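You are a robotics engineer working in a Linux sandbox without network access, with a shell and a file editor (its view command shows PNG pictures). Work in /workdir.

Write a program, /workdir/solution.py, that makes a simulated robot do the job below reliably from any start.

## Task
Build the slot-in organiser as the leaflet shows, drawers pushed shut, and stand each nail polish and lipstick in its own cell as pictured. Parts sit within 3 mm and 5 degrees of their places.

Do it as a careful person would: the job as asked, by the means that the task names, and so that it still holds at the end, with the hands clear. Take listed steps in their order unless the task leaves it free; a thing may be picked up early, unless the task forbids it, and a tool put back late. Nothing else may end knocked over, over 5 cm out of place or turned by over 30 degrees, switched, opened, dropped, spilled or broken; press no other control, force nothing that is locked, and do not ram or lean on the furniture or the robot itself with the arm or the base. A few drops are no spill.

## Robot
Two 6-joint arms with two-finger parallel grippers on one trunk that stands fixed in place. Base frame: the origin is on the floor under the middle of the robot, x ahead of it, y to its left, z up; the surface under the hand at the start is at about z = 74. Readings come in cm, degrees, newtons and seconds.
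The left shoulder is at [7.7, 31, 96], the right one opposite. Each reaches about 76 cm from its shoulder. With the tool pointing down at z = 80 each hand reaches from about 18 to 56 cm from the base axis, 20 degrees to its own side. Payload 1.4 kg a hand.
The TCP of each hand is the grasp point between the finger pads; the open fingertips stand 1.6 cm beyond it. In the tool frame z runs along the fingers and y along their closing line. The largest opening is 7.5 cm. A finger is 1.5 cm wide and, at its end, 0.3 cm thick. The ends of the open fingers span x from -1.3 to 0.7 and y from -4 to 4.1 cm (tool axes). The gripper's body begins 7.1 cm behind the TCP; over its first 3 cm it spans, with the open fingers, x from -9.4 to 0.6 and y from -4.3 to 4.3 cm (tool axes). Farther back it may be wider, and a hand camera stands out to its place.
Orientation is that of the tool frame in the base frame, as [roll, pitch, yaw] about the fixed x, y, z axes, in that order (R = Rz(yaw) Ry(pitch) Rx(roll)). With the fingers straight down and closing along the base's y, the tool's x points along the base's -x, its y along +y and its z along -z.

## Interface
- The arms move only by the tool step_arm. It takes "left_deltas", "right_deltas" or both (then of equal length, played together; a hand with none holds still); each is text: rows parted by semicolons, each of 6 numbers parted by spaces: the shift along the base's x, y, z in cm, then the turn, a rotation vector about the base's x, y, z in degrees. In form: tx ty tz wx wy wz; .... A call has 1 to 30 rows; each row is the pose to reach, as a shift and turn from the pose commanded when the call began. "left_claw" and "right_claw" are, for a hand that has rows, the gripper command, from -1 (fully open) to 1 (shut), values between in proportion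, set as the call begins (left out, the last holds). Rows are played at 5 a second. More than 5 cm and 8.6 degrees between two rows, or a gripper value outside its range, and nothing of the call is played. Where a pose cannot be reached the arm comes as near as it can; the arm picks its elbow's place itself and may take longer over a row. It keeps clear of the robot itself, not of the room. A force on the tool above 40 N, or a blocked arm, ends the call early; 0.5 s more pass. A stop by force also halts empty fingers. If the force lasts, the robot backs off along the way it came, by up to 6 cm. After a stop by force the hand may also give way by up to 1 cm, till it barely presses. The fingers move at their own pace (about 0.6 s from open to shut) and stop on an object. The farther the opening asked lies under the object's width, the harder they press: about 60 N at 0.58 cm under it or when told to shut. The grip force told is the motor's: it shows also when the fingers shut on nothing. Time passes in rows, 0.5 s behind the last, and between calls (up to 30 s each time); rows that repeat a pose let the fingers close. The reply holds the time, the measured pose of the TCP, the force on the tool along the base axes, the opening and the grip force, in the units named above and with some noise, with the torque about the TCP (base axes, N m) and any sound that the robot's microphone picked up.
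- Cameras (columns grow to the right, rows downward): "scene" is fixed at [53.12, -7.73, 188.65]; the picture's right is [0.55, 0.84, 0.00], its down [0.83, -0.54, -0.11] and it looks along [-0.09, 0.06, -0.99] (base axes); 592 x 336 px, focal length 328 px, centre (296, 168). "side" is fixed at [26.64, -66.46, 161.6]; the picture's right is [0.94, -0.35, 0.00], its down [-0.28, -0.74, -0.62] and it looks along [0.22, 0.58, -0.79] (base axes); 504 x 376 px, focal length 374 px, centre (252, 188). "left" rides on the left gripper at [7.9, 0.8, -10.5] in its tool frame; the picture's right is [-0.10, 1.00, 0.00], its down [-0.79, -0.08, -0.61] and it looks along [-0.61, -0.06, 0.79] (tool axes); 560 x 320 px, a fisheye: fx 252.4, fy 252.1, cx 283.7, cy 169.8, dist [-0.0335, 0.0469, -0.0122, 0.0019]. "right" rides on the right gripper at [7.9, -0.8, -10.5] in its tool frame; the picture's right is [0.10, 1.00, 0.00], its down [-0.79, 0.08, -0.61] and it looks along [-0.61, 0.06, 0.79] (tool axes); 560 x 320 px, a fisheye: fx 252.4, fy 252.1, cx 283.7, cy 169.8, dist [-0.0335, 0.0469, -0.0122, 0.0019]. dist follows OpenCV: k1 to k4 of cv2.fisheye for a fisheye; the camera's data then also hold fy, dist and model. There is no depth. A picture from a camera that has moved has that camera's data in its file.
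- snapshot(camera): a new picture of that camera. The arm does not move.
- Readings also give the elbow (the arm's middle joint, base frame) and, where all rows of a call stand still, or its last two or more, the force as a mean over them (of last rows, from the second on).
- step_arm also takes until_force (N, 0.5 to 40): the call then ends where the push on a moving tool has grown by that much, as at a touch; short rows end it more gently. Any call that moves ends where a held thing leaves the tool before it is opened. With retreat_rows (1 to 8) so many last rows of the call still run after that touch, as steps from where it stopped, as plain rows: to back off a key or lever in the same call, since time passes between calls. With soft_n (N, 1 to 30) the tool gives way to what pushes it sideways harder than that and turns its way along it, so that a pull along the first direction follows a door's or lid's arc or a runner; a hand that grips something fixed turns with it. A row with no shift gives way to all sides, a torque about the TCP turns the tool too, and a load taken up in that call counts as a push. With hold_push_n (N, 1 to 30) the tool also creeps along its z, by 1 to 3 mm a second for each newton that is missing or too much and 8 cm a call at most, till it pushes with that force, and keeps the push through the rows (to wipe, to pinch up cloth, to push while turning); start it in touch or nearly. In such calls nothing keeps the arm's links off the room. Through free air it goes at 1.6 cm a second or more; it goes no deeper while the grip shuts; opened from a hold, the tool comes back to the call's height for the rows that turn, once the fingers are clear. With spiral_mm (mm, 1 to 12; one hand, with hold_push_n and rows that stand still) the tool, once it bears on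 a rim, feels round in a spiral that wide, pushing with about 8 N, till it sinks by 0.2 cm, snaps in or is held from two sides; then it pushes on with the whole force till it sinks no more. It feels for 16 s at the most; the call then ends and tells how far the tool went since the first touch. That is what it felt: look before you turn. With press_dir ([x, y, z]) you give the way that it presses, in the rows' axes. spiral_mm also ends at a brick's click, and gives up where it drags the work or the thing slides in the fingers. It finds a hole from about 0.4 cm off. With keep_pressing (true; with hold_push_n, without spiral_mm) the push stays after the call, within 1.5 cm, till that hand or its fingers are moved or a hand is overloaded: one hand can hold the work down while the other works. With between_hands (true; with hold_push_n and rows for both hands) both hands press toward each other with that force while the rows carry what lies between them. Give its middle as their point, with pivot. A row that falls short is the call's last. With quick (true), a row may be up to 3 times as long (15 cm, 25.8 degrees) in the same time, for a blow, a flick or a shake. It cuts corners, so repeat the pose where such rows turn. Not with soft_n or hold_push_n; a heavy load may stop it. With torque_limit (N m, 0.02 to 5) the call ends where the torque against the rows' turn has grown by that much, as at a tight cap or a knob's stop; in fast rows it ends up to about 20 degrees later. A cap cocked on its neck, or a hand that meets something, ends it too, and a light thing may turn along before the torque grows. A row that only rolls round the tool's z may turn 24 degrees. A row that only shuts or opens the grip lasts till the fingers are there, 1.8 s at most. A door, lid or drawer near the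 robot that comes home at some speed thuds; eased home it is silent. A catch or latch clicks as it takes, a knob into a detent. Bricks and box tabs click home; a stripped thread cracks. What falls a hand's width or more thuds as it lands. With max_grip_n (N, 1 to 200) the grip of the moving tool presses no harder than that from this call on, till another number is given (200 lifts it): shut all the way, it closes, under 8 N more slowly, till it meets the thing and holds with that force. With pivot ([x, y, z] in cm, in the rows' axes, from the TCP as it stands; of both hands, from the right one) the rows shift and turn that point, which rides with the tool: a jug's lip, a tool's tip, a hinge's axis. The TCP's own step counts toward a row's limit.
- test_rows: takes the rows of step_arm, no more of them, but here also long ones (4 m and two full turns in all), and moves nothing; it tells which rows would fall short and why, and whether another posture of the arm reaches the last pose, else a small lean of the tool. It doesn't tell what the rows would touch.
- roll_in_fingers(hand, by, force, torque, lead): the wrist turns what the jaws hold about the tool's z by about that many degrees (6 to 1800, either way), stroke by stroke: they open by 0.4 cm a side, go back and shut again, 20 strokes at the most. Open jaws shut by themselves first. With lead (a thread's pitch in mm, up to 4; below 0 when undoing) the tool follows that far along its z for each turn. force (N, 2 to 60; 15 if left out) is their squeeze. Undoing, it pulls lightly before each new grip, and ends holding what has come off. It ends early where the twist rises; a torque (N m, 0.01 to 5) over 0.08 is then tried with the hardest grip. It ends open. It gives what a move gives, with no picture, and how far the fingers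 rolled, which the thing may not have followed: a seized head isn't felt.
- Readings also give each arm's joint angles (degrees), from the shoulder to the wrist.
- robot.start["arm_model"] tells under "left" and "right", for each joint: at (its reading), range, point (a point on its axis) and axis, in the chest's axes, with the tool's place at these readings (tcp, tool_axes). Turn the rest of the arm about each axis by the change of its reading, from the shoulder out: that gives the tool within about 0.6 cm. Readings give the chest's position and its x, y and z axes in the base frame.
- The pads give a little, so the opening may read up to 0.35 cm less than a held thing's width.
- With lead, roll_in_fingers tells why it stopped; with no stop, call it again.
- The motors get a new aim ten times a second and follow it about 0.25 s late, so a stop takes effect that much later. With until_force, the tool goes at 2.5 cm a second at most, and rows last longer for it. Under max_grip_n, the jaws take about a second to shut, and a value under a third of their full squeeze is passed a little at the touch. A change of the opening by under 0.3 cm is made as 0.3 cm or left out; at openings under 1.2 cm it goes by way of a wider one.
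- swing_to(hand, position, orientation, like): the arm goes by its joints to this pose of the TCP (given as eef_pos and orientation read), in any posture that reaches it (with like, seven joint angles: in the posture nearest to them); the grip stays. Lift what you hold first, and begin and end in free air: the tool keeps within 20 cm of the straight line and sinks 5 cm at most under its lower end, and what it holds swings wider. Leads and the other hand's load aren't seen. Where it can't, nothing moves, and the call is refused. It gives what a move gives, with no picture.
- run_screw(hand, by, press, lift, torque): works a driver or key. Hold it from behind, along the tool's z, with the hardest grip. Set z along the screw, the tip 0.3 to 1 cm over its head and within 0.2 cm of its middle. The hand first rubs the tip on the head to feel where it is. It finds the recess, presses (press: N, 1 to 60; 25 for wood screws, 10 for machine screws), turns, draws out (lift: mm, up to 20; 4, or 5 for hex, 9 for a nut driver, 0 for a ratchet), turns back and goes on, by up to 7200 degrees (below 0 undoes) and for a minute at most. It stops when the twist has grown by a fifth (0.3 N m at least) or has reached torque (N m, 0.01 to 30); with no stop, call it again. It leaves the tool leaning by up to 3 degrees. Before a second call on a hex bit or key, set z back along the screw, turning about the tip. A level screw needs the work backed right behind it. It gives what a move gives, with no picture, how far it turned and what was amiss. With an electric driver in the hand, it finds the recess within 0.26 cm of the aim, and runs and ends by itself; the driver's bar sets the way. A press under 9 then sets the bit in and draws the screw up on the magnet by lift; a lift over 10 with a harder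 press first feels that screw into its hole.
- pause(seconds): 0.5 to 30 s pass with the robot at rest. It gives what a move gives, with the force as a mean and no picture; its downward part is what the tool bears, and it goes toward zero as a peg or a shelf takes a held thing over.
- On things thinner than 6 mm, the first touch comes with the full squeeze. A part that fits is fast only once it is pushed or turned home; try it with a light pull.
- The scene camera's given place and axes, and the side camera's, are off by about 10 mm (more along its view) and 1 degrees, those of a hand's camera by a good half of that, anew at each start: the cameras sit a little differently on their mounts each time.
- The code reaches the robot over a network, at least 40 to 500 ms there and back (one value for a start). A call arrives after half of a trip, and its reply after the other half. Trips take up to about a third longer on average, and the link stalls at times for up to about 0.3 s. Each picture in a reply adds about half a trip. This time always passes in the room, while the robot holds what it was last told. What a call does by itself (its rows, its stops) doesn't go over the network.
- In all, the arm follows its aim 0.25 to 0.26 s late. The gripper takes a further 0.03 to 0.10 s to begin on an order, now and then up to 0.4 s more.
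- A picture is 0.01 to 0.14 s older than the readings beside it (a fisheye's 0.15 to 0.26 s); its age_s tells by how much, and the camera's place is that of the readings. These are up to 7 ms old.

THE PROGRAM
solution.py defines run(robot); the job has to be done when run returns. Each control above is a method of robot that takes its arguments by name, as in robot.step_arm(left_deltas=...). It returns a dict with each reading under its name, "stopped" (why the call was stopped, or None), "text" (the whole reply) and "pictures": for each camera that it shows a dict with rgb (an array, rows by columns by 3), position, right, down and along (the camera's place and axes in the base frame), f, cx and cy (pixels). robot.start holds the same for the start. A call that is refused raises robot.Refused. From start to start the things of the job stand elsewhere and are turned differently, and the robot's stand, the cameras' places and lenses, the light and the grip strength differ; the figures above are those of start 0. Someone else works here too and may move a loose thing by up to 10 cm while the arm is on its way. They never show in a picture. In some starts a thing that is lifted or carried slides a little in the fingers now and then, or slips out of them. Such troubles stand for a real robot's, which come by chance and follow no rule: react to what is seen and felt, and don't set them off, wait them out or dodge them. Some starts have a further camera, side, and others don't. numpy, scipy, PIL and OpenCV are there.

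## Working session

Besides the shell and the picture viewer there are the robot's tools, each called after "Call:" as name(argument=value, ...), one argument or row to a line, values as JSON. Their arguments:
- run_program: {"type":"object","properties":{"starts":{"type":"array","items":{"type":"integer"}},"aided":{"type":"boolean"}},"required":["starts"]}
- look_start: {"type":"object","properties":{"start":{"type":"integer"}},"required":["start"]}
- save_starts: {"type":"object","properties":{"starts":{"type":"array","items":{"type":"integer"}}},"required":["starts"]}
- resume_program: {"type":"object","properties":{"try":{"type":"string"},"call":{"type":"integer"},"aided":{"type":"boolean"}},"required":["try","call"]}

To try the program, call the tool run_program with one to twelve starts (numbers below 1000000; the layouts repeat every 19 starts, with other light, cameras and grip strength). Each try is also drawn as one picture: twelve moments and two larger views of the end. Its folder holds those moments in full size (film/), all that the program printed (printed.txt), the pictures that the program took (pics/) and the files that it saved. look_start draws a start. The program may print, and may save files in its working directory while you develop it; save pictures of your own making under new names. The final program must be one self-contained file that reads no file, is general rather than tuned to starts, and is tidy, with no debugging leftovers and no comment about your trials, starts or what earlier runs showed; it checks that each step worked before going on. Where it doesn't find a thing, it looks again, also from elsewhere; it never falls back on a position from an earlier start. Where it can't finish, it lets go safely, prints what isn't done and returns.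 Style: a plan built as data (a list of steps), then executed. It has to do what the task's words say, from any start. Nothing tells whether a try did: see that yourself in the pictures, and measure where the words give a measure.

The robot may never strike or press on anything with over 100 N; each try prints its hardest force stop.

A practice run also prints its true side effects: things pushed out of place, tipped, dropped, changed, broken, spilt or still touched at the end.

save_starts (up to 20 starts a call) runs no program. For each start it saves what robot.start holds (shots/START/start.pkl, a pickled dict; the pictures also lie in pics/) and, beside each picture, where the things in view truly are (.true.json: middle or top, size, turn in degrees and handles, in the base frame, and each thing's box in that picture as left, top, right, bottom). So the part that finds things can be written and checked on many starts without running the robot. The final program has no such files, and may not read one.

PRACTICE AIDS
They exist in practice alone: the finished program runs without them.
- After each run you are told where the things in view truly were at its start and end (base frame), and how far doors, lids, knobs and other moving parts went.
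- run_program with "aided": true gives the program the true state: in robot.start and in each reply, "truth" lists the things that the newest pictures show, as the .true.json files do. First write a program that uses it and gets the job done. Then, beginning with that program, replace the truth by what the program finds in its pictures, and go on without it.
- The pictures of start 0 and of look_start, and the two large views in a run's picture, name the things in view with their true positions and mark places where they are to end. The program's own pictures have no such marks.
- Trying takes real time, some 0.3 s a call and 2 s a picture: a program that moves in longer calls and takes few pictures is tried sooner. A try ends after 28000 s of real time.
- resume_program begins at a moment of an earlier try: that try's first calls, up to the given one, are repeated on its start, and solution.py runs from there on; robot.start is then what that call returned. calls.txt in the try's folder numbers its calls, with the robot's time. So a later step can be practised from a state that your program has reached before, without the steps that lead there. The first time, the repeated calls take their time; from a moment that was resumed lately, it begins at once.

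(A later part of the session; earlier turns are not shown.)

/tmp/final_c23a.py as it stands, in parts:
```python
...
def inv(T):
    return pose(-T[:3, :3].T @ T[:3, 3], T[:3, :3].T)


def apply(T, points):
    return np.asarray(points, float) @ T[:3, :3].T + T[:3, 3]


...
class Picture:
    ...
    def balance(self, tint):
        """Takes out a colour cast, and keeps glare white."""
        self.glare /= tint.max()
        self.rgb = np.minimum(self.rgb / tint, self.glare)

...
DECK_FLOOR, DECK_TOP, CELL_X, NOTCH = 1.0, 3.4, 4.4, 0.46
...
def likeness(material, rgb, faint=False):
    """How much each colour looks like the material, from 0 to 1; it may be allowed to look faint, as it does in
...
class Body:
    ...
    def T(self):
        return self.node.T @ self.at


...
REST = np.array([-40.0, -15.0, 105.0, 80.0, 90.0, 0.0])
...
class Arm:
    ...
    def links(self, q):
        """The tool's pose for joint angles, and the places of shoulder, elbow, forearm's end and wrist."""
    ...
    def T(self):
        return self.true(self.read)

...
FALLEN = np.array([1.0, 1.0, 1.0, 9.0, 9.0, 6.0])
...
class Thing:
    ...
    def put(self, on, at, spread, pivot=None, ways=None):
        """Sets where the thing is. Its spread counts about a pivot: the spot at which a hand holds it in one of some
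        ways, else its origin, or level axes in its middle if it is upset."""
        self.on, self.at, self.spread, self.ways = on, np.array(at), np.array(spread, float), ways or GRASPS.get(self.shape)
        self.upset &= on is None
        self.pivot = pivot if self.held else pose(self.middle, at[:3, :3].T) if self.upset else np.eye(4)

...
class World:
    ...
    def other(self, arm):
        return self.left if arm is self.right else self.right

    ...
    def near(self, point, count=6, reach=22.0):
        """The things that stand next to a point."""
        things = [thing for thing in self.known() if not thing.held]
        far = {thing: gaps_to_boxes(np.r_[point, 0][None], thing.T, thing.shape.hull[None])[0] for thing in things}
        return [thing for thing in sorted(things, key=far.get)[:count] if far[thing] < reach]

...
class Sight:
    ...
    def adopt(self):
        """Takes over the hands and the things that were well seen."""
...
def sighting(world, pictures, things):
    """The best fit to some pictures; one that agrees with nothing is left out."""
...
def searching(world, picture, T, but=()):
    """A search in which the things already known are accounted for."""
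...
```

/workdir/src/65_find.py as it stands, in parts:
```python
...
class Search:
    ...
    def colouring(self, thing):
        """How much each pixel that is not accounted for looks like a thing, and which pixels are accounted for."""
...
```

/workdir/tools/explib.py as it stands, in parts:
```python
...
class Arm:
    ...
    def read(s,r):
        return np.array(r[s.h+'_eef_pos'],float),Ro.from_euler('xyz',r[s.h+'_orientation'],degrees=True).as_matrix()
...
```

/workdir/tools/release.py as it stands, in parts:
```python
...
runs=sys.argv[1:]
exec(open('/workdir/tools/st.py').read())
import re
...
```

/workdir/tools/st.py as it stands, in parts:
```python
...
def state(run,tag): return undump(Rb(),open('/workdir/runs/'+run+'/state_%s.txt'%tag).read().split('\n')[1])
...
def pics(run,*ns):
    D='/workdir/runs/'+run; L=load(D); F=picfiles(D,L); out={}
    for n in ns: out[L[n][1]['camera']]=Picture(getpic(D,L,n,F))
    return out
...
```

```bash
cd /workdir; cat src/75_survey.py; sed -n 1,295p src/65_find.py
```

```text
# ----------------------------------------------------------------------------------------------
# Finding the things
# ----------------------------------------------------------------------------------------------

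FOUND = 1.0


class Missing(Failed):
    """A thing that a search of the whole table did not show."""


def resting_on(thing, turned):
    """The pose of a thing that is turned and rests on the ground, with its middle over the origin."""
    return pose(-np.r_[apply(turned, thing.middle)[:2], apply(turned, corners(thing.shape.hull))[:, 2].min()]) @ turned


def top_points(thing):
    points = apply(thing.T, corners(thing.shape.hull) * (1.02, 1.02, 1.05))
    return points[np.argsort(points[:, 2])[4:]]


def searching(world, picture, T, but=()):
    """A search in which the things already known are accounted for."""
    search = Search(world, picture, T)
    for thing in world.known() + world.fixtures:
        if thing.shape not in (TRAY, RACK) and not any(thing is other or thing.rides_on(other) for other in but):
            search.claim(thing)
    return search


def pick_out(search, thing, least=FOUND, **where):
    """Looks for a thing in a picture, and takes over its pose if it shows well enough."""
    merit, T = search.find(thing, **where) or (0, None)
    if merit > least:
        thing.put(None, T, FALLEN if thing.upset else ROUGH)
        search.claim(thing)
    return merit > least


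def alike(thing, T):
    """The poses at which a thing has much the same outline as at T."""
    if thing.shape is DRAWER:
        return [T @ about((0, 0.79, 0), angle * UP) for angle in range(0, 360, 90)]
    if thing.name in POLISHES:
        return [T]
    axes = np.eye(3) if thing.shape is SIDE else [UP] if thing.shape in (BASE, DECK, RACK) else [(1, 0, 0)] * thing.upset
    return [T] + [T @ about(thing.middle, 180 * np.array(axis)) for axis in axes]


def decisive(marks, lead=np.inf):
    """Whether the marks of how a thing may face leave one way only, or give one way such a lead."""
    second, first = np.sort(marks)[-2:]
    return second < 0.08 < first or second < -0.08 < first or first - second > lead


def read_scene(world):
    """Finds the table, the trays, what else stands there and the parts in the fixed camera's picture."""
    picture = world.picture("scene", balance=True)
    search, rack, tray = Search(world, picture, picture.T), world["rack"], world["tray"]
    cells = search.table()
    world.top, world.left.wall = ConvexHull(cells).equations, float(cells[:, 1].max())
    world.right.wall = world.left.wall - TABLE_LENGTH
    if not (pick_out(search, rack, 0.6) and pick_out(search, tray, 0.6)):
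        raise Failed("the trays are not to be seen")
    if len(search.share("wood", rack)) > len(search.share("wood", tray)):
        rack.at, tray.at = tray.at, rack.at
    if np.sum(search.share("white", rack)[:, 1]) < 0:
        rack.at = rack.at @ turn(z=180)
    for name, (_, x, y) in RAILS.items():
        world[name].put(rack, shift(x, y, TRAY_FLOOR), RAILED)
    world.fixtures = search.fixtures()
    search = searching(world, picture, picture.T, but=[world[name] for name in RAILS])
    pick_out(search, world["deck"], near=tray.centre, within=20)
    for thing in world.things.values():
        if thing.at is None:
            pick_out(search, thing)


def inspect(world, thing, height=52):
    """Looks at a thing whose place is roughly known with a hand's camera, and finds where and which way round it
    stands. Gives the search in that picture, or None if the thing does not show there."""
    far, before = 22 + 0.4 * np.ptp(thing.shape.hull, axis=0).max(), thing.at
    arm = look_from(world, [arm for arm in world.arms if not arm.holds], top_points(thing), far=far, height=height,
                    across=thing.T[:3, 1] if thing.shape is DECK else None)
    picture = world.hand_picture(arm, balance=True)
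    riders = [other for other in world.known() if other.rides_on(thing)]
    search = Search(world, picture, arm.T @ arm.mount)
    for other in world.known():
        if other is not thing and other.shape is thing.shape:
            search.claim(other)
    figure = Thing(thing.name, BUILT) if world["deck"].on is thing else thing
    found, sights = search.find(figure, near=thing.centre, within=14), []
    for T in [before] + [min(alike(thing, T), key=lambda each: apart(each, before)[1]) for T in (found or ())[1:]]:
        thing.put(None, T, ROUGH)
        sight = sighting(world, {arm: picture}, [thing] + riders)
        sights.append((sight.merit(), T, sight))
    _, T, sight = max(sights, key=lambda each: each[0])
    thing.put(None, T, ROUGH)
    if thing.shape in (BASE, DECK, DRAWER) and not riders:
        search, poses = searching(world, picture, sight.views[arm].T, but=[thing]), alike(thing, sight.nodes[thing].T)
        marks = np.array([search.facing(thing, T) for T in poses])
        if not decisive(marks):
            thing.put(None, before, ROUGH)
            return None
        sight.nodes[thing].T = poses[np.argmax(marks)]
        thing.put(None, sight.nodes[thing].T, ROUGH)
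    earlier = min(alike(thing, before), key=lambda each: apart(each, thing.at)[1])
    if (np.array(apart(earlier, thing.at)) < (5, 10)).all():
        thing.put(None, earlier, ROUGH / (1, 1, 1, 1, 1, 4))
    if not sight.settle().settle().adopt().sure(thing):
        thing.put(None, before, ROUGH)
        return None
    return searching(world, picture, arm.T @ arm.mount)


def search_from(world, thing, points, **wishes):
    """A search for a thing in the picture of a free hand that looks at points, and is placed by what else it sees."""
    arm = look_from(world, [arm for arm in world.arms if not arm.holds], points, **wishes)
    picture, gone = world.hand_picture(arm), {each: each.at for each in world.known() if each is thing or each.rides_on(thing)}
    for each in gone:
        each.at = None
    sighting(world, {arm: picture}, world.near(points.mean(0), 9, 30)).adopt()
    for each, at in gone.items():
        each.at = at
    return searching(world, picture, arm.T @ arm.mount, but=[thing])


def examine(world, thing):
    """Finds how an upset thing lies near where it is taken to be, from pictures taken from several sides; the fewer
    there are, the better it has to show in them. Tells whether it shows there."""
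    views, across = [], None
    for height, enough, lead in ((72, np.inf, 2), (45, 1.95, 2), (45, 1.5, 1.2), (60, 1.3, 0.8), (30, FOUND, 0.4)):
        views.append(search_from(world, thing, top_points(thing), far=26 if views else 32, height=height, across=across))
        across = rot(70 * UP) @ (thing.centre - views[-1].T[:3, 3])
        hunt = Hunt(thing, views[-3:], thing.centre, 25)
        merit, T = hunt.best(thing.T)
        if merit < FOUND:
            if len(views) > 1:
                return False
            continue
        poses = [hunt.judged(U)[1] for U in alike(thing, T)]
        marks = np.array([sum(view.facing(thing, U) for view in views) for U in poses])
        thing.put(None, poses[np.argmax(marks)], ALOFT / 2.5)
        if merit + hunt.merits(T[None])[0] > enough and (thing.name in POLISHES or decisive(marks, lead)):
            if tilt_of(thing.T) < 5 and thing.T[2, 3] < world.floor(thing.centre) + 0.4 and thing.name not in RAILS:
                thing.upset = False
                thing.put(None, flat(*thing.T[:2, 3], world.floor(thing.centre), yaw_of(thing.T)), ROUGH / 2)
            return True
    return False


def searches(world, thing):
    """Searches for a thing: in the fixed camera's picture, then with the hands all over the table."""
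    for arm in world.arms:
        if not arm.holds:
            rest(world, arm)
    picture = world.picture("scene")
    yield searching(world, picture, pose(world.scene_shift) @ picture.T, but=[thing])
    spots = np.array([(x, y, TABLE + 2) for x in (36, 56) for y in range(-60, 61, 20)])
    for point in sorted(spots, key=lambda each: 0 if thing.at is None else np.linalg.norm(each - thing.centre)):
        try:
            yield search_from(world, thing, point + corners(box(-8, 8, -8, 8, 0, 0)), far=32, height=60)
        except NoWay:
            continue


def locate(world, thing):
    """Finds a loose thing: near where it is taken to be, or else anywhere. Gives the search that showed it."""
    def close_look(*heights):
        if thing.upset:
            return examine(world, thing)
        return next(filter(None, (inspect(world, thing, height) for height in heights)), None)

    found = thing.at is not None and close_look(52, 35, 70)
    likeliest = thing.at
    for search in () if found else searches(world, thing):
        found = pick_out(search, thing) and close_look(52, 35)
        if found:
            break
    if not found:
        thing.at = likeliest
        raise Missing(f"the {thing.name} is nowhere to be seen")
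    return found


def survey(world):
    """Sets up the cameras and finds every part."""
    for arm in world.arms:
        if not world.calibrate(arm, [(arm.lens, arm.opening)]):
            world.calibrate(arm, [(world.picture(arm.name), arm.opening)])
        world.move(arm, by_joints(arm, [arm.T, arm.links(REST)[0]]), 3.0, 7.0)
    read_scene(world)
    seen, shifts = [], []
    for thing in map(world.things.get, ["rack", "deck", "base"] + DRAWERS):
        before = None if thing in seen or thing.at is None else thing.centre
        search = locate(world, thing)
        seen.append(thing)
        if before is not None:
            shifts.append((thing.centre - before + world.scene_shift) * (1, 1, 0))
        change, world.scene_shift = np.median(shifts, 0) - world.scene_shift, np.median(shifts, 0)
        world.top[:, 2] -= world.top[:, :2] @ change[:2]
        for arm in world.arms:
            arm.wall += change[1]
        for other in world.known() + world.fixtures:
            if other not in seen and other.on is None:
                other.at = pose(change) @ other.at
        for other in world.things.values():
            if other.at is None and pick_out(search, other):
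                seen.append(other)
    for thing in world.things.values():
        if thing.at is None:
            locate(world, thing)
    world.rack_home = world["rack"].T


# ----------------------------------------------------------------------------------------------
# Finding things in a whole picture
# ----------------------------------------------------------------------------------------------

WORK_AREA, REACH = box(20, 85, -80, 70, 0, 0)[:, :2], 75.0
TABLE_COLOUR = np.array([138.0, 150.0, 147.0], np.float32)


def table_tint(picture):
    """How the table's colour in a picture differs from its true one; nothing if little of the table shows."""
    spots = apply(inv(picture.T), list(itertools.product(range(38, 80), range(-70, 70), [TABLE])))
    pixels = picture.project(spots)
    colours = picture.colours(pixels[picture.inside(pixels) & (spots[:, 2] > 1)])
    colours = colours[(colours.max(1) > 80) & (colours[:, 0] < 1.15 * colours[:, 1])]
    if len(colours) < 500:
        return []
    usual = np.median(colours, 0)
    for _ in range(6):
        ratio = np.log((colours + 1) / (usual + 1))
        level = ratio.mean(1)
        weight = np.exp(-((ratio - level[:, None]) ** 2).sum(1) / 0.06**2 - (level / 0.35) ** 2) + 1e-9
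        usual = weight @ colours / weight.sum()
    return [(usual / TABLE_COLOUR).astype(np.float32)]


def disc(radius):
    return cv2.getStructuringElement(cv2.MORPH_ELLIPSE, (2 * radius + 1,) * 2)


def without_notches(image):
    """An image in which each patch is filled to its convex outline, as a bottle is where its cap hides it."""
    for outline in cv2.findContours(np.uint8(image > 0.5), cv2.RETR_EXTERNAL, cv2.CHAIN_APPROX_SIMPLE)[0]:
        cv2.fillConvexPoly(image, cv2.convexHull(outline), 1.0)
    return image


@functools.lru_cache
def samples(shape, grown):
    """Points on the convex surface round a shape, each with the normals on both its sides and its size: on the faces
    if the shape is not grown, else on its edges."""
    middle, rows = shape.skin.mean(0), []
    skin = middle + (shape.skin - middle) * (1 + 2 * grown / np.ptp(shape.skin, axis=0))
    hull = ConvexHull(skin)
    for index, (triangle, normal) in enumerate(zip(skin[hull.simplices], hull.equations[:, :3])):
        area = np.linalg.norm(np.cross(*np.diff(triangle, axis=0))) / 2
        count = round(100 * area / hull.area + 0.4)
        for k in range(0 if grown else count):
            depth, across = math.sqrt((k + 0.5) / count), 0.618 * (k + index) % 1
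            point = np.array([1 - depth, depth * across, depth * (1 - across)]) @ triangle
            rows.append(np.r_[point, normal, -normal, area / count])
        for corner, neighbour in enumerate(hull.neighbors[index] if grown else ()):
            a, b = np.delete(triangle, corner, 0)
            count, other = math.ceil(math.dist(a, b) / 1.5), hull.equations[neighbour, :3]
            if neighbour > index and normal @ other < 0.999:
                rows += [np.r_[a + (k + 0.5) / count * (b - a), normal, other, math.dist(a, b) / count] for k in range(count)]
    return np.split(np.float32(rows), (3, 6, 9), axis=1)


class Search:
    """One picture taken from a known place, and the parts of it that are hidden or already accounted for."""

    def __init__(self, world, picture, T):
        self.world, self.picture, self.T, self.back = world, picture, T, inv(T)
        self.view = Body(picture, Node(T))
        self.pixels = np.stack(np.meshgrid(*map(np.arange, picture.size)), -1)
        ground = self.ground(self.pixels, TABLE + 2)[..., :2]
        self.area = picture.inside(self.pixels, 1) & ((ground > WORK_AREA[0]) & (ground < WORK_AREA[1])).all(-1)
        self.screens = [Body(Gripper(arm.opening), Node(arm.T)) for arm in world.arms]
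        self.hidden = ~picture.inside(self.pixels, 1)
        self.taken, self.owned, self.pale = np.zeros((3, *self.area.shape), bool)
        for arm, screen in zip(world.arms, self.screens):
            for lump in screen.what.lumps:
                self.hidden |= self.mask(apply(arm.T, lump.points), 2)
            for ball in arm.balls(arm.T, arm.opening):
                if ball[3] > 2 and np.linalg.norm(ball[:3] - T[:3, 3]) > 18:
                    self.hidden |= self.mask(ball[:3] + 0.75 * ball[3] * corners(box(-1, 1, -1, 1, -1, 1)))

    def ground(self, pixels, height):
        """Where the rays of pixels meet a level plane."""
        rays = self.picture.rays(pixels) @ self.T[:3, :3].T
        return self.T[:3, 3] + rays * (height - self.T[2, 3]) / np.minimum(rays[..., 2:], -0.05)

    def over_table(self, mask):
        """Those pixels of a mask that look at the table, within the arms' reach and beside the fixtures."""
        points = self.ground(self.pixels[mask], TABLE + 1)
        near = cdist(points, [arm.foot for arm in self.world.arms]).min(1) < REACH
        free = [gaps_to_boxes(np.c_[points, 0 * near], each.T, each.shape.boxes) > 0 for each in self.world.fixtures]
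        return self.pixels[mask][np.all([self.world.on_table(points) > -2, near, *free], 0)]

    def figure(self, points):
        """The outline, in pixels, of the convex body round points of the room."""
        P = apply(self.back, points)
        if self.picture.fisheye:
            P = ((P[:, None] + P) / 2).reshape(-1, 3)
        P = P[P[:, 2] > 0.5]
        return cv2.convexHull(self.picture.project(P).astype(np.float32))[:, 0] if len(P) > 2 else None

    def mask(self, points, wider=0):
        mask, figure = np.zeros(self.area.shape, np.uint8), self.figure(points)
        if figure is not None:
            cv2.fillConvexPoly(mask, np.rint(np.clip(figure, -3000, 3000)).astype(np.int32), 1)
        return cv2.dilate(mask, disc(wider)) > 0

    def claim(self, thing):
        """Marks the pixels that a known thing may cover as taken, and those that have its colour too as owned. A fixture
        owns every pale patch that reaches into its middle."""
        points = thing.shape.skin if isinstance(thing.shape, Round) else corners(thing.shape.hull)
        if thing in self.world.fixtures:
            points = (thing.shape.skin - thing.middle) * (0.8, 0.8, 0.6) + thing.middle
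            points = points[ConvexHull(points).vertices]
        mask = self.mask(apply(thing.T, points), 1)
        self.owned[mask] |= likeness(thing.shape.material, self.picture.rgb[mask]) > 0.2
        if thing in self.world.fixtures:
            patches, _ = ndimage.label(likeness("white", self.picture.rgb) > 0.5)
            self.pale |= cv2.dilate(np.uint8(np.isin(patches, patches[mask]) & (patches > 0)), disc(2)) > 0
        self.taken |= mask

    def from_above(self, image, height):
        """An image of the picture laid out on a level plane: one cell for each centimetre of x and y."""
        spots = np.stack(np.meshgrid(np.arange(100), np.arange(200) - 100, [height], indexing="ij"), -1)[:, :, 0]
        P = apply(self.back, spots)
        pixels = self.picture.project(P)
        shown = self.picture.inside(pixels, 1) & (P[..., 2] > 1)
        return np.uint8(shown & (self.picture.colours(pixels, np.float32(image * ~self.hidden)) > 0.5))

    def table(self):
        """The cells of the table that show bare."""
        bare = cv2.morphologyEx(self.from_above(likeness("table", self.picture.rgb), TABLE), cv2.MORPH_OPEN, disc(1))
        patches, count = ndimage.label(bare)
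        large = 1 + np.flatnonzero(ndimage.sum(bare, patches, range(1, count + 1)) > 150)
        return np.argwhere(np.isin(patches, large)) - (0, 100)

    def fixtures(self):
        """Boxes round the large pale things on the table."""
        rgb = self.picture.rgb
        pale = (rgb.max(-1) > 100) & (likeness("table", rgb) < 0.3) & (likeness("wood", rgb) < 0.6) & ~self.taken
        cells = self.from_above(pale & (likeness("rose", rgb) < 0.5), TABLE + 3)
        cells *= self.world.on_table(np.moveaxis(np.indices(cells.shape), 0, -1) - (0, 100)) > 2
        cells = cv2.morphologyEx(cv2.morphologyEx(cells, cv2.MORPH_OPEN, disc(1)), cv2.MORPH_CLOSE, disc(2))
        found = []
        for outline in cv2.findContours(cells, cv2.RETR_EXTERNAL, cv2.CHAIN_APPROX_SIMPLE)[0]:
            if np.prod(cv2.minAreaRect(outline)[1]) > 480:
                filled = np.argwhere(cv2.fillConvexPoly(np.zeros_like(cells), cv2.convexHull(outline), 1)) - (0, 100)
                strips = [filled[filled[:, 0] // 3 == row] for row in np.unique(filled[:, 0] // 3)]
                boxes = [np.c_[[strip.min(0) - 0.5, strip.max(0) + 0.5], [0, 11]] for strip in strips]
                found.append(Thing("fixture", Solid("white", boxes, spacing=9)))
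                found[-1].put(None, shift(z=TABLE), np.zeros(6))
        return found

    def colouring(self, thing):
        """How much each pixel that is not accounted for looks like a thing, and which pixels are accounted for."""
        like = likeness(thing.shape.material, self.picture.rgb)
        unknown = self.hidden | self.taken & (self.owned | (like < 0.5) | (not thing.upset))
        if thing.upset and thing.name in POLISHES:
            like = without_notches(np.float32(like * ~unknown))
        if thing.shape.material == "white":
            unknown |= self.pale | (self.world.on_table(self.ground(self.pixels, TABLE)) < -3)
        return np.float32(like * ~unknown), unknown

    def covered(self, shape, grown, poses, image):
        """For many poses, the sum of an image over the figure of a shape, or along its outline if the shape is grown."""
        seen, (points, first, second, sizes) = np.float32(self.back @ poses), samples(shape, grown)
        sights = points - np.einsum("nji,nj->ni", seen[:, :3, :3], -seen[:, :3, 3])[:, None]
        first, second = (np.einsum("nkj,kj->nk", sights, normals) for normals in (first, second))
        weights = first * second < 0 if grown else np.maximum(second, 0) / np.linalg.norm(sights, axis=-1)
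        pixels = self.picture.project(sights @ seen[:, :3, :3].swapaxes(1, 2))
        return (weights * self.picture.colours(pixels, image)) @ sizes[:, 0]

    def filling(self, thing, T):
        """How well the figure of a thing at a pose fills a patch of its colour, and how much of the figure shows."""
        (like, unknown), points = self.colouring(thing), apply(T, thing.shape.skin)
        figure = self.mask(points)
        inside, ring = figure & ~unknown, self.mask(points, 7) & ~self.mask(points, 2) & ~unknown
        return like[inside].sum() / (inside.sum() + 1) - like[ring].sum() / (ring.sum() + 1), inside.sum() / (figure.sum() + 1)

    def guesses(self, thing):
        """Upright poses at which the thing's figure fills a patch of its colour, the best first, with their merits."""
        like, unknown = self.colouring(thing)
        seeds = like
        if thing.shape.material == "dark":
            like = np.float32((1 - likeness("table", self.picture.rgb)) * ~unknown)
        inner = np.where(unknown, np.float32(0.4), like)
        patches, _ = ndimage.label(ndimage.binary_dilation((seeds > 0.5) & self.area))
        found = []
        for index, place in enumerate(ndimage.find_objects(patches), 1):
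            patch = self.pixels[place][(patches[place] == index) & (seeds[place] > 0.5)]
            found += self._laid(thing, patch, inner, like)
        return sorted(found, key=lambda guess: -guess[0])

    def _laid(self, thing, patch, inner, like):
        middle = thing.shape.skin.mean(0)
        centre = self.ground(patch.mean(0), TABLE + middle[2])
        rim = max(2, round(0.8 * self.picture.f[0] / np.linalg.norm(centre - self.T[:3, 3])))
        found = []
        for yaw in [0] if isinstance(thing.shape, Round) else range(0, 90 if thing.shape is DRAWER else 180, 10):
            T = flat(*centre, yaw) @ pose(-middle)
            figure = self.figure(apply(T, thing.shape.skin))
            if figure is None or not 0.15 < len(patch) / (cv2.contourArea(figure) + 1) < 8:
                continue
            corner = np.floor(figure.min(0)).astype(int) - rim
            size = np.ceil(figure.max(0)).astype(int) + rim + 1 - corner
            stencil = np.zeros(size[::-1], np.uint8)
            cv2.fillConvexPoly(stencil, np.rint((figure - corner) * 16).astype(np.int32), 1, shift=4)
            ring = cv2.dilate(stencil, disc(rim)) - stencil
            play = np.abs(np.ptp(patch, axis=0) - np.ptp(figure, axis=0)).astype(int) // 2 + 2 * rim + size // 6
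            merit = 0
            for image, kernel, sign in ((inner, cv2.erode(stencil, np.ones((2, 2))), 1), (like, ring, -1)):
                window = cv2.warpAffine(image, np.c_[np.eye(2), play - corner], tuple((size + 2 * play).tolist()))
                merit += sign * cv2.matchTemplate(window, np.float32(kernel / max(1, kernel.sum())), cv2.TM_CCORR)
            _, best, _, at = cv2.minMaxLoc(merit)
            found.append((best, pose(self.ground(patch.mean(0) + at - play, centre[2]) - centre) @ T))
        return found

    def fitted(self, thing, T, others=()):
        """A pose drawn onto the edges in this picture and in those of other searches, and the share of its edges
        that they bear out."""
        node, fit, free = Node(T), Fit(), thing.upset
        screens = [Body(other.shape, Node(other.T)) for other in self.world.near(T[:3, 3]) if other is not thing and free]
        fit.tie(node, None, T, ALOFT / 1.5 if free else [0.6, 0.6, 0.02, 0.1, 0.1, 5], pose(thing.middle, T[:3, :3].T))
        for search in (self, *others):
            view = Body(search.picture, Node(search.T))
            fit.see(view, [Body(thing.shape, node)], search.screens + screens)
            if search is not self:
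                fit.tie(view.node, None, search.T, [0.15, 0.15, 0.15, 0.3, 0.3, 0.3])
        fit.sweep(8 + 4 * free, 600 if free else 300).refine()
        return node.T, fit.support()[0]

    def find(self, thing, near=None, within=1e3):
        """The best pose for a thing with its merit (2 at best), or None."""
        if thing.upset:
            return Hunt(thing, [self], near, within).best()
        tried, found = [], []
        for merit, T in self.guesses(thing):
            if merit < 0.3 or len(tried) > 3:
                break
            middle = apply(T, thing.middle)
            close = near is None or np.linalg.norm(middle[:2] - near[:2]) < within
            if close and all(max(apart(T, U) / np.array([2, 25])) > 1 for U in tried):
                tried.append(T)
                rise = (self.world.floor(middle) - TABLE) * (thing.shape.material != "dark")
                T, support = self.fitted(thing, pose((middle - self.T[:3, 3]) * rise / (middle[2] - self.T[2, 3])) @ T)
                found.append((merit + support, T))
        return max(found, key=lambda each: each[0], default=None)

    def share(self, material, thing):
        """Where the pixels of a material lie that show on a tray, in the tray's axes."""
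        shown = self.mask(apply(thing.T, thing.shape.skin)) & ~self.hidden & (likeness(material, self.picture.rgb) > 0.5)
        return apply(inv(thing.T), self.ground(self.pixels[shown], TABLE + 3))

    def sample(self, thing, T, points):
        """The colours at points of a thing that stands at T, or None if they are mostly out of sight. A knob cannot
        be told from what stands behind it."""
        P = apply(self.back @ T, points)
        pixels = self.picture.project(P)
        shown = self.picture.inside(pixels) & (P[:, 2] > 1) & ~thing.shape.hides(apply(inv(T), self.T[:3, 3]), points)
        shown &= self.picture.colours(pixels, np.float32(self.hidden | self.taken & (thing.shape is DRAWER))) < 0.1
        for other in self.world.near(T[:3, 3]) + self.world.carried():
            if other is not thing:
                shown &= ~other.shape.hides(apply(inv(other.T), self.T[:3, 3]), apply(inv(other.T) @ T, points))
        return self.picture.colours(pixels[shown]) if shown.mean() > 0.3 else None

    def slotted(self, thing, T):
        """How plainly each slot of a flat part at T stands out from the face on both its sides."""
        face = math.copysign(thing.shape.hull[1, 1] + 0.02, apply(inv(T), self.T[:3, 3])[1])
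        for (x0, _, z0), (x1, _, z1) in thing.shape.cuts:
            lines = [self.sample(thing, T, np.linspace((x, face, z0 + 0.4), (x, face, z1 - 0.4), 8))
                     for x in (x0 + x1) / 2 + np.linspace(-0.9, 0.9, 13)]
            if all(line is not None for line in lines):
                colours = np.array([line.mean(0) for line in lines])
                steps = [np.abs(colours[4:9] - beside).sum(1) for beside in (colours[:5], colours[8:])]
                yield np.minimum(*steps).max() / colours.max(0).sum()

    def facing(self, thing, T):
        """How well the picture agrees that a thing faces as it does at T, by its slots, knob, label, groove, cap or
        band; 0 if these are out of sight."""
        along = np.linspace(-1, 1, 20)[:, None] * (1, 0, 0)
        if thing.name in POLISHES:
            cap = self.sample(thing, T, 0.75 * unit(apply(inv(T), self.T[:3, 3]) * (1, 1, 0)) + (6.3 + along[:, :1]) * UP)
            return 0.0 if cap is None else min(0.0, likeness("dark", cap).mean() - 0.6)
        if thing.name in RAILS:
            return np.mean([2 * mark - 0.12 for mark in self.slotted(thing, T)] or 0.0)
        if isinstance(thing.shape, Round):
            side = 1.12 * unit(apply(inv(T), self.T[:3, 3]) * (1, 1, 0))
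            mark, plain = (side + (z + 0.7 * along[:, :1]) * UP for z in (BAND, thing.shape.hull[1, 2] - BAND))
        elif thing.shape is DRAWER:
            mark, plain = 0.4 * along + (0, -4.5, 2.92), 0.5 * along + 2.2 * np.sign(along) + (0, -4.5, 2.92)
        elif thing.shape is DECK:
            mark, plain = 2.6 * along + (0, -4.72, 2.3), 1.5 * along + 5.5 * np.sign(along) + (0, -4.72, 2.3)
        else:
            mark, plain = (8 * along + (0, y, BASE_TOP + 0.02) for y in (GROOVE_Y, GROOVE_Y + 1.2))
        mark, plain = self.sample(thing, T, mark), self.sample(thing, T, plain)
        if mark is None or plain is None:
            return 0.0
```

View /workdir/runs/064_start233/L0757.jpg

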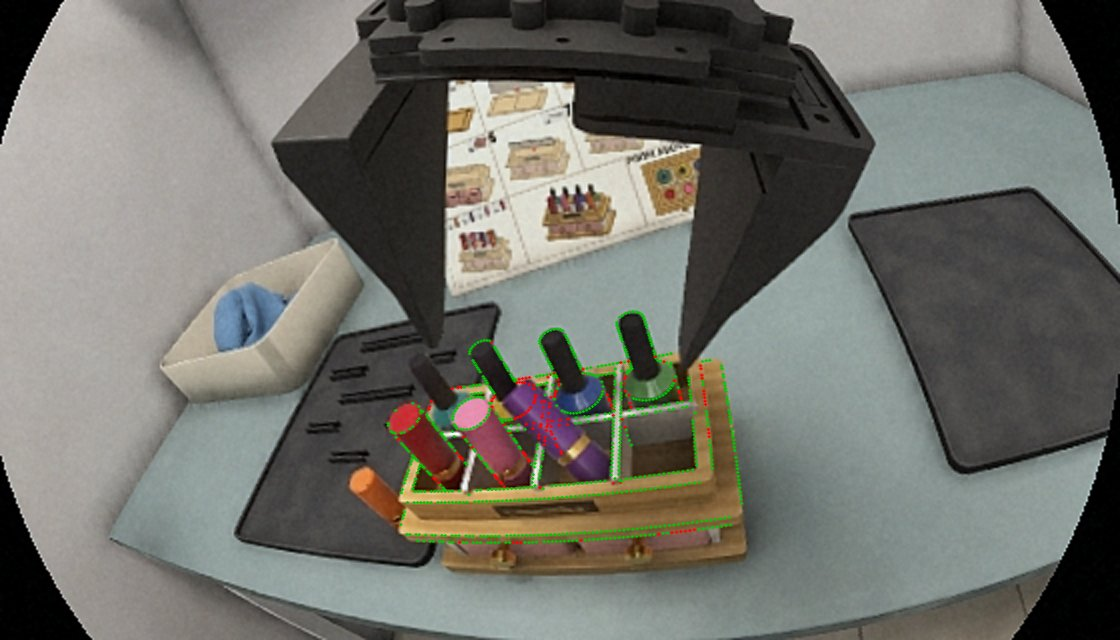

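View /workdir/runs/064_start233/L0754.jpg

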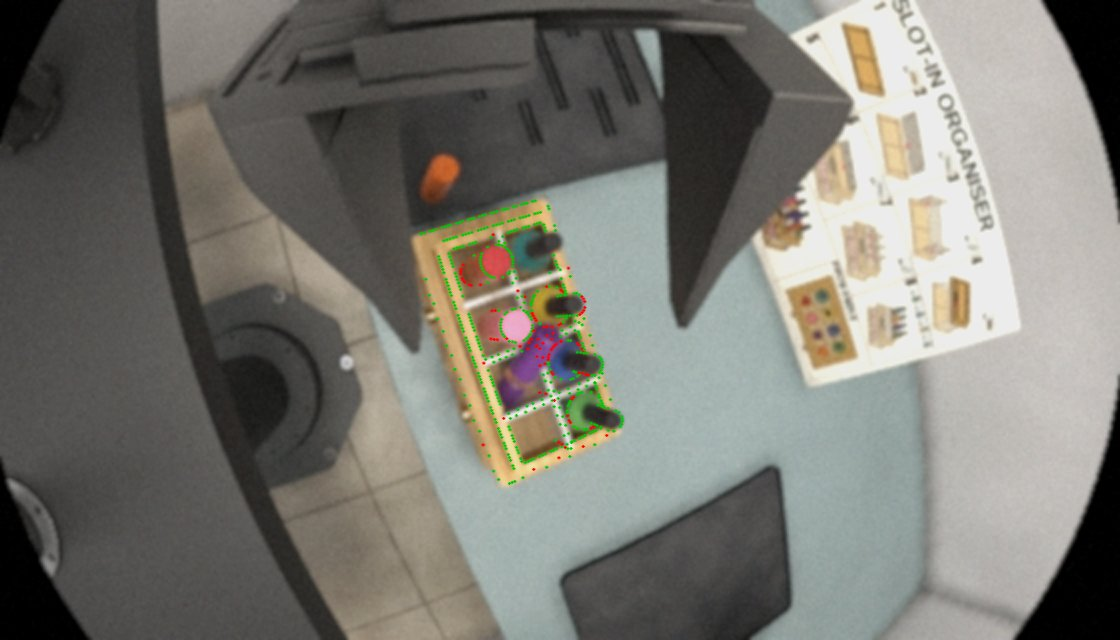

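```bash
cd /workdir; cat tools/st.py; cat tools/devlog.py | head -80; ls tools; ls runs/064_start233/pics | head -20
```

```text
"""helpers to load a dumped state"""
import sys,os,glob
sys.path.insert(0,'/workdir/tools'); os.makedirs('/tmp/st',exist_ok=True); os.chdir('/tmp/st')
for _f in sorted(glob.glob('/workdir/src/*.py'))+['/workdir/tools/devlog.py','/workdir/tools/devkit.py']: exec(compile(open(_f).read(),_f,'exec'))
class Rb: n=0; last={}
def state(run,tag): return undump(Rb(),open('/workdir/runs/'+run+'/state_%s.txt'%tag).read().split('\n')[1])
from rl import load,picfiles,getpic
def pics(run,*ns):
    D='/workdir/runs/'+run; L=load(D); F=picfiles(D,L); out={}
    for n in ns: out[L[n][1]['camera']]=Picture(getpic(D,L,n,F))
    return out
def relook(w,run,ns,things):
    P=pics(run,*ns); d={}
    for cam,p in P.items():
        a=getattr(w,cam); p.balance(np.median(w.tints[cam],0)); a.read=p.T@inv(a.given_mount); d[a]=p
    return Sight(w,d,things)
def show(s): print(' '.join('%s%s'%(a.name[0],f(offset(a.T,s.nodes[a].T))) for a in s.views),'|',' '.join('%s %.2f/%d'%(short(x.name),*s.alone[x]) for x in s.things if s.alone[x][1]>3))


import pickle as _pickle, atexit as _atexit
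class Logged:
    def __init__(self, robot):
        self._r = robot; self.start = robot.start; self.Refused = robot.Refused
        self._f = open('log.pkl', 'wb'); self.n = 0; self.last = robot.start
        self.put(('start', {}, robot.start))
    def put(self, x):
        _pickle.dump(x, self._f); self._f.flush()
    def __getattr__(self, name):
        f = getattr(self._r, name)
        def call(**kw):
            self.n += 1
            r = f(**kw)
            self.last = r
            q = dict(r)
            q['pictures'] = {c: {k: v for k, v in p.items() if k != 'rgb'} for c, p in r.get('pictures', {}).items()}
            self.put((name, kw, q))
            return r
        return call
an1.py
an2.py
atlook.py
build.py
cal.py
cal2.py
cases.py
chain.sh
core.py
crop.py
devkit.py
devlog.py
dims.py
ed.py
ends.py
ex.py
explib.py
f1.py
f2.py
final.py
fing.py
g.py
g2.py
g3.py
go.py
grab.py
k0.py
lay.py
lifts.py
log.sh
lying.py
mock.py
mont.py
over.py
pf.py
plot.py
pnp.py
rel.py
rel2.py
release.py
replay.py
rl.py
site0.py
st.py
stiff.py
t1.py
t2.py
t3.py
t4.py
t5.py
t6.py
tab.py
tf.py
tr.py
1001_left.json
1001_left.png
1002_right.json
1002_right.png
1007_left.json
1007_left.png
1008_right.json
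1008_right.png
1013_left.json
1013_left.png
1014_right.json
1014_right.png
1019_left.json
1019_left.png
1020_right.json
1020_right.png
1023_left.json
1023_left.png
1024_right.json
1024_right.png
```

```bash
cd /workdir; cat tools/devkit.py; sed -n 1,110p src/60_world.py
```

```text
np.set_printoptions(precision=2,suppress=True,linewidth=190)
import time as _time, base64 as _b64, zlib as _zlib
_log=open('dev.txt','w')
def dev(*a):
    print(*a,file=_log,flush=True)
def overlay(fit,view,sc=2):
    im=cv2.resize(np.clip(view.what.rgb,0,255).astype(np.uint8)[:,:,::-1],None,fx=sc,fy=sc,interpolation=cv2.INTER_CUBIC)
    for e in fit.edges:
        if e.view is not view: continue
        d,s=e.nearest(0.8); px=view.what.project(apply(inv(view.T)@e.body.T,e.p))
        for q,dd,ss in zip(px,d,s):
            cv2.circle(im,tuple(np.rint(((q+.5)*sc-.5)*16).astype(int).tolist()),14,(0,200,0) if abs(dd)<1 and ss>.2 else (0,0,255),-1,cv2.LINE_AA,4)
    return im[::-1,::-1].copy() if view.what.fisheye else im
def short(n): return ''.join(x[:3] for x in n.split())
def f(v,p=2): return '['+' '.join('%.*f'%(p if i<3 else 1,x) for i,x in enumerate(np.ravel(v)))+']'
_fit0=Sight.fit
def _fit(self):
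    t=_time.process_time(); _fit0(self); t=_time.process_time()-t; n=self.world.robot.n
    try:
        cv2.imwrite('L%04d%s.jpg'%(n,'w'*(self.wider>1)),np.vstack([overlay(self.last,v) for v in self.views.values()]),[1,85])
    except Exception as e: dev('overlay',e)
    dev('  L%d%s %.1fs'%(n,'w'*(self.wider>1),t),' '.join('%s%s'%(a.name[0],f(offset(a.T,self.nodes[a].T))) for a in self.views),'|',' '.join('%s %.2f/%d'%(short(x.name),*self.alone[x]) for x in self.things if self.alone[x][1]>3),
        *[' grip'+f(offset(x.at,inv(self.nodes[x.on].T)@self.nodes[x].T)) for x in self.things if isinstance(x.on,Arm)])
    tr=truth_list(self.world.robot.last); out=[]
    for x in self.things[:2]:
        c=apply(self.nodes[x].T,x.middle); key=x.name.split()[-1].replace('side','side panel') if 'back' not in x.name else 'back'
        cand=[t for t in tr if key in t['name'] and 'centre' in t]
        if cand:
            t=min(cand,key=lambda t:np.linalg.norm(c-t['centre'])); T=self.nodes[x].T
            out.append('%s err%s yaw %.1f/%.0f tilt %.1f/%s'%(short(x.name),f(c-t['centre']),yaw_of(T),t.get('yaw',0),tilt_of(T),t.get('tilt')))
    if out: dev('     truth',' '.join(out))
    return self
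Sight.fit=_fit
_work0=work_in
def work_in(world,arm,seat,turned,stroke):
    x=arm.holds
    try: _work0(world,arm,seat,turned,stroke)
    finally:
        P=inv(seat)@x.T@inv(turned); dev('   stroke spot',f(apply(P,stroke.spot)-stroke.spot),'want',f(apply(stroke.at,stroke.spot)-stroke.spot),'rot',f(rotvec(P[:3,:3]),1),'want',f(rotvec(stroke.at[:3,:3]),1))
def truth_list(r):
    t=r.get('truth',[]); return t['things'] if isinstance(t,dict) else t
_send0=World._send
def _send(self,a,rows,claw):
    try: _send0(self,a,rows,claw)
    finally:
        r=self.robot.last
        extra=[l[:110] for l in r['text'].split('\n') if l and not l.startswith(('time_s','left_','right_','chest','left joints','right joints'))]
        dev('    c%d t%.0f %s n%d at%s off%s F%s w%.2f/%.0f'%(self.robot.n,r['time_s'],a.name[0],len(rows),f(a.read[:3,3],1),f(np.r_[a.read[:3,3]-a.aim[:3,3],rotvec(a.read[:3,:3]@a.aim[:3,:3].T)]),f(r[a.name+'_wrist_force'],0),a.opening,r[a.name+'_gripper_force']),*extra)
World._send=_send
_find0=Search.find
def _find(self,thing,*a,**k):
    r=_find0(self,thing,*a,**k); dev('  find',thing.name,r and '%.2f %s yaw %.0f tilt %.0f'%(r[0],f(r[1][:3,3],1),yaw_of(r[1]),tilt_of(r[1]))); return r
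Search.find=_find
_facing0=Search.facing
def _facing(self,thing,T):
    r=_facing0(self,thing,T); dev('  facing',thing.name,'%.0f %.2f'%(yaw_of(T),r)); return r
Search.facing=_facing
def dump(w):
    nm=lambda x:x and x.name
    d=dict(things={x.name:{k:(nm(v) if k=='on' else v) for k,v in x.__dict__.items() if k not in('shape','balls','weight','middle','ways')}|{'wi':([GRASPS.get(x.shape)]+RESCUES.get(x.shape,[])).index(x.ways)} for x in w.things.values()},
       arms={a.name:{k:(nm(v) if k=='holds' else v) for k,v in a.__dict__.items() if k!='lens'} for a in w.arms},
       fx=[(x.shape.boxes,x.at) for x in w.fixtures],rest={k:v for k,v in w.__dict__.items() if k not in('robot','left','right','arms','things','fixtures','lost')},lost=[x.name for x in w.lost])
    return _b64.b64encode(_zlib.compress(_pickle.dumps(d))).decode()
WALL=66.
def undump(robot,s):
    d=_pickle.loads(_zlib.decompress(_b64.b64decode(s))); w=World.__new__(World); w.robot=robot; w.shunned=[]; w.__dict__.update(d['rest'])
    w.things={n:Thing(n,sh) for n,sh in SHAPES.items()}; w.left,w.right=w.arms=[Arm.__new__(Arm),Arm.__new__(Arm)]
    by={**w.things,'left':w.left,'right':w.right,None:None}
    for n,v in d['things'].items():
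        x=w.things[n]; x.__dict__.update(v,on=by[v['on']]); x.ways=([GRASPS.get(x.shape)]+RESCUES.get(x.shape,[]))[v.get('wi',0)]
    for n,v in d['arms'].items(): by[n].__dict__.update(v,holds=by[v['holds']]); by[n].__dict__.setdefault('wall',WALL if n=='left' else WALL-160)
    for a in w.arms:
        if 'error' in a.__dict__: a.looks,a.errors,a.adrift=a.seen_at[None],a.__dict__.pop('error')[None],False
    w.lost=[w.things[n] for n in d.get('lost',[])]
    w.fixtures=[]
    for h,T in d['fx']: w.fixtures.append(Thing('fixture',Solid('white',list(np.reshape(h,(-1,2,3))),spacing=9))); w.fixtures[-1].put(None,T,np.zeros(6))
    return w
def mark(w,tag):
    open('state_%s.txt'%tag,'w').write('%d\n%s'%(w.robot.n,dump(w))); dev('== %s call %d cpu %.0f'%(tag,w.robot.n,_time.process_time()))

_misfit0=misfit
def misfit(thing,T):
    r=_misfit0(thing,T); dev('   misfit %.2f'%r,f(offset(T,thing.T))); return r
_learn0=Arm.learn
def _learn(self,true,cov):
    far=apart(self.seen_at,self.read); e=self.error(self.read); _learn0(self,true,cov)
    print(self.name[0],*np.r_[far,self.solve(self.read)[0],self.errors[-1],self.errors[-1]-e].round(2),file=_errs,flush=True)
Arm.learn=_learn; _errs=open('errs.txt','w')
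_take0,_ho0,_draw0,_exam0,_seize0=take_up,hand_over,draw_out,examine,seize
def told(x,w):
    out='%s c%s yaw %.0f tilt %.0f'%(short(x.name),f(x.centre,1),yaw_of(x.T),tilt_of(x.T)); key=x.name.split()[-1] if 'back' not in x.name else 'back'
    cand=[t for t in truth_list(w.robot.last) if key in t['name'] and 'centre' in t]
    if cand:
        t=min(cand,key=lambda t:np.linalg.norm(x.centre-t['centre'])); z=apply(x.T,corners(x.shape.hull))[:,2]
        out+=' err%s true yaw %s tilt %s z %.1f-%.1f/%s'%(f(x.centre-t['centre'],1),t.get('yaw'),t.get('tilt'),z.min(),z.max(),t.get('foot_top_z'))
    return out
def examine(w,x):
    r=_exam0(w,x); dev('  EXAMINED',r,told(x,w)); return r
def draw_out(w,x): dev('  DRAW_OUT'); return _draw0(w,x)
def hand_over(w,x): dev('  HAND_OVER'); return _ho0(w,x)
def seize(w,x,h):
    dev('  SEIZE',h.arm.name,'ways %d cost %.1f'%(([GRASPS[x.shape]]+RESCUES[x.shape]).index(h.ways),h.cost),f(h.ways.spots[h.index][:3,3],1),'tool tilt %.0f'%(180-tilt_of(x.T@h.take@h.ways.taken[h.index,h.slant]))); return _seize0(w,x,h)
_judged0=Hunt.judged
def _judged(self,T):
    m,U=_judged0(self,T); dev('     judged %.2f'%m,'c',f(apply(U,self.thing.middle),1),'tilt %.0f'%tilt_of(U)); return m,U
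Hunt.judged=_judged


# ----------------------------------------------------------------------------------------------
# What is known of the room, and the robot's moves and looks in it
# ----------------------------------------------------------------------------------------------

TABLE, TABLE_LENGTH, LONGEST_ROW = 74.0, 160.0, (4.8, 8.3)

# How far a thing may lie from where it is taken to be: deviations along and about its axes.
ROUGH = np.array([1.2, 1.2, 0.05, 0.2, 0.2, 4.0])
FALLEN = np.array([1.0, 1.0, 1.0, 9.0, 9.0, 6.0])
ALOFT = np.array([0.7, 0.7, 0.7, 3.0, 3.0, 3.0])
STANDING = np.array([0.3, 0.3, 0.05, 0.2, 0.2, 2.0])
IN_HAND = np.array([0.4, 0.05, 0.4, 1.2, 4.0, 1.0])
PINCHED = np.array([0.4, 0.15, 0.3, 4.0, 5.0, 1.5])
RAILED = np.array([0.3, 0.15, 0.03, 3.5, 0.2, 0.5])
LEANING = np.array([0.5, 0.15, 0.03, 7.0, 0.2, 0.5])
RUNNING = np.array([0.1, 0.8, 0.03, 0.2, 0.1, 1.0])
LET_GO = np.array([0.15, 0.15, 0.25, 1.5, 1.5, 1.0])
ON_FLOOR = np.array([0.3, 0.05, 0.02, 0.5, 1.0, 1.0])
SEATED = np.array([0.03, 0.03, 0.03, 0.3, 0.1, 0.1])
DENSITY = {"wood": 0.65, "white": 1.15, "rose": 1.0}


class Failed(Exception):
    """A step that did not work out."""


class Blocked(Failed):
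    """A move that the robot did not finish."""


class Cramped(Blocked):
    """A move that ended at the limit of an arm's reach or at the robot's own body."""


class Thing:
    """A part: loose in the room, or riding at a pose on a hand or on another part. One that is upset may lie in any way."""

    def __init__(self, name, shape):
        self.name, self.shape = name, shape
        self.on, self.at, self.spread = None, None, np.zeros(6)
        self.pivot, self.ways, self.upset = np.eye(4), GRASPS.get(shape), False
        self.attempts, self.losses, self.missed, self.unchecked = 0, 0, [], None
        low, high = shape.hull
        self.middle = (low + high) / 2
        self.weight = DENSITY.get(shape.material, 0.8) * np.prod(np.diff(shape.boxes, axis=1), -1).sum() / 100
        self.balls = np.vstack([self._filled(b) for b in ([shape.hull] if isinstance(shape, Solid) else shape.boxes)])

    @staticmethod
    def _filled(b):
        radius = min(0.75, (b[1] - b[0]).min() / 2)
        marks = [np.linspace(low + radius, high - radius, math.ceil((high - low - 2 * radius) / 1.6 - 1e-6) + 1)
                 for low, high in b.T]
        return np.array([(*point, radius) for point in itertools.product(*marks)])

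    @property
    def T(self):
        return self.at if self.on is None else self.on.T @ self.at

    @property
    def centre(self):
        return apply(self.T, self.middle)

    @property
    def held(self):
        return isinstance(self.on, Arm)

    def rides_on(self, other):
        return self.on is other or isinstance(self.on, Thing) and self.on.rides_on(other)

    def put(self, on, at, spread, pivot=None, ways=None):
        """Sets where the thing is. Its spread counts about a pivot: the spot at which a hand holds it in one of some
        ways, else its origin, or level axes in its middle if it is upset."""
        self.on, self.at, self.spread, self.ways = on, np.array(at), np.array(spread, float), ways or GRASPS.get(self.shape)
        self.upset &= on is None
        self.pivot = pivot if self.held else pose(self.middle, at[:3, :3].T) if self.upset else np.eye(4)

    def unsettle(self, spread):
        """Widens the spread of a loose thing, which may have been moved a little."""
        if self.on is None:
            self.spread = np.maximum(self.spread, ALOFT / 2.5 if self.upset else spread)


def gaps_to_boxes(balls, T, boxes):
    """The distance from each ball to the boxes of something that stands at T."""
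    points = apply(inv(T), balls[:, :3])[:, None]
    beyond = np.maximum(boxes[:, 0] - points, points - boxes[:, 1])
    distance = np.linalg.norm(np.maximum(beyond, 0), axis=-1) + np.minimum(beyond.max(-1), 0)
    return distance.min(1) - balls[:, 3]


def gaps_to_balls(a, b):
    return (cdist(a[:, :3], b[:, :3]) - b[:, 3]).min(1) - a[:, 3]


class World:
    def __init__(self, robot):
        self.robot = robot
        self.left, self.right = self.arms = [Arm(name, robot.start) for name in ("left", "right")]
        self.things = {name: Thing(name, shape) for name, shape in SHAPES.items()}
        self.fixtures, self.lost, self.top, self.tints, self.scene_shift = [], [], None, {}, np.zeros(3)
        self.site, self.shunned, self.rack_home, self.rack_near, self.kept_free = None, [], None, None, np.zeros((0, 4))

    def __getitem__(self, name):
        return self.things[name]

    def other(self, arm):
        return self.left if arm is self.right else self.right
```

```bash
cd /workdir; cat > /tmp/h233.py <<'E'
exec(open('/workdir/tools/st.py').read())
run='064_start233'
w=state(run,'f25_0'); x=w['purple lipstick']; print(x.upset,x.on,x.centre, w['deck'].T[:3,3], DECK_FLOOR)
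x.upset=True; x.put(None,x.T,FALLEN)
S=[]
for n,cam in ((754,'left'),(757,'right')):
    p=pics(run,n)[cam]; a=getattr(w,cam); p.balance(np.median(w.tints[cam],0)); a.read=p.T@inv(a.given_mount)
    at=x.at; x.at=None
    s=sighting(w,{a:p},w.near(apply(at,x.middle),9,30)).adopt(); x.at=at
    o=w.other(a); 
    se=searching(w,p,a.T@a.mount,but=[x]); S.append(se)
    like,unk=se.colouring(x); raw=likeness(x.shape.material,p.rgb)
    im=np.hstack([p.rgb[:,:,::-1],np.dstack([raw*255]*3),np.dstack([like*255,like*255,unk*120+like*135])]).clip(0,255).astype(np.uint8)[::-1,::-1]
    cv2.imwrite('/workdir/v/h%d.png'%n,im)
    a.read=a.links(REST)[0]
import pickle
cv2.imwrite('/workdir/v/h.png',np.vstack([cv2.imread('/workdir/v/h%d.png'%n) for n in (754,757)]))
E
python3 /tmp/h233.py; grep -n "def likeness" -B25 -A22 src/*.py | head -90
```

```text
src/40_fit.py-1-# ----------------------------------------------------------------------------------------------
src/40_fit.py-2-# Fitting shapes to the edges in pictures
src/40_fit.py-3-# ----------------------------------------------------------------------------------------------
src/40_fit.py-4-
src/40_fit.py-5-
src/40_fit.py-6-# Hue, its leeway and the least saturation of each paint.
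src/40_fit.py-7-PAINTS = {"red": (359, 7, 0.52), "orange": (21, 7, 0.56), "yellow": (51, 9, 0.5), "green": (106, 18, 0.33),
src/40_fit.py-8-          "teal": (177, 14, 0.36), "blue": (226, 8, 0.4), "purple": (285, 18, 0.27), "pink": (343, 7, 0.3)}
src/40_fit.py-9-
src/40_fit.py-10-
src/40_fit.py:11:def likeness(material, rgb, faint=False):
src/40_fit.py-12-    """How much each colour looks like the material, from 0 to 1; it may be allowed to look faint, as it does in
src/40_fit.py-13-    glare and in shade."""
src/40_fit.py-14-    r, g, b = rgb[..., 0], rgb[..., 1], rgb[..., 2]
src/40_fit.py-15-    top, low = rgb.max(-1) + 1, rgb.min(-1) + 1
src/40_fit.py-16-    if material == "wood":
src/40_fit.py-17-        return ramp((r - b) / top, 0.17, 0.3) * ramp((g - b) / (np.abs(r - b) + 1), 0.25, 0.38) * ramp(r + 40 * faint, 40, 70)
src/40_fit.py-18-    if material == "white":
src/40_fit.py-19-        return ramp(low / top + 0.08 * faint, 0.66, 0.8) * ramp(top + 40 * faint, 65, 105) * ramp(r / (g + 1), 0.93, 0.97)
src/40_fit.py-20-    if material == "rose":
src/40_fit.py-21-        return ramp((r - g) / top, 0.06, 0.14) * ramp((g - b) / (np.abs(r - b) + 1), 0.45, 0.3) * ramp(r + 30 * faint, 60, 90)
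src/40_fit.py-22-    if material == "table":
src/40_fit.py-23-        green = ramp((g - r) / top, 0.02, 0.05) * ramp(np.abs(g - b) / top, 0.09, 0.05)
src/40_fit.py-24-        return green * ramp(low / top, 0.7, 0.8) * ramp(top, 65, 85) * ramp(top, 225, 200)
src/40_fit.py-25-    if material == "dark":
src/40_fit.py-26-        return ramp(top, 125, 85) * ramp(top - low, 45, 25)
src/40_fit.py-27-    hue, leeway, saturation = PAINTS[material]
src/40_fit.py-28-    off = np.abs(wrap(np.degrees(np.arctan2(math.sqrt(3) * (g - b), 2 * r - g - b)) - hue))
src/40_fit.py-29-    if faint:
src/40_fit.py-30-        return ramp(1 - low / top, 0.1, 0.2) * ramp(off, 3 * leeway, 2 * leeway)
src/40_fit.py-31-    return ramp(1 - low / top, saturation - 0.14, saturation) * ramp(off, 1.8 * leeway, leeway) * ramp(top, 25, 45)
src/40_fit.py-32-
src/40_fit.py-33-Traceback (most recent call last):
  File "/tmp/h233.py", line 3, in <module>
    w=state(run,'f25_0'); x=w['purple lipstick']; print(x.upset,x.on,x.centre, w['deck'].T[:3,3], DECK_FLOOR)
                                                                     ^^^^^^^^
  File "/workdir/src/60_world.py", line 63, in centre
    return apply(self.T, self.middle)
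  File "/workdir/src/10_geom.py", line 70, in apply
    return np.asarray(points, float) @ T[:3, :3].T + T[:3, 3]
                                       ~^^^^^^^^
TypeError: 'NoneType' object is not subscriptable
```

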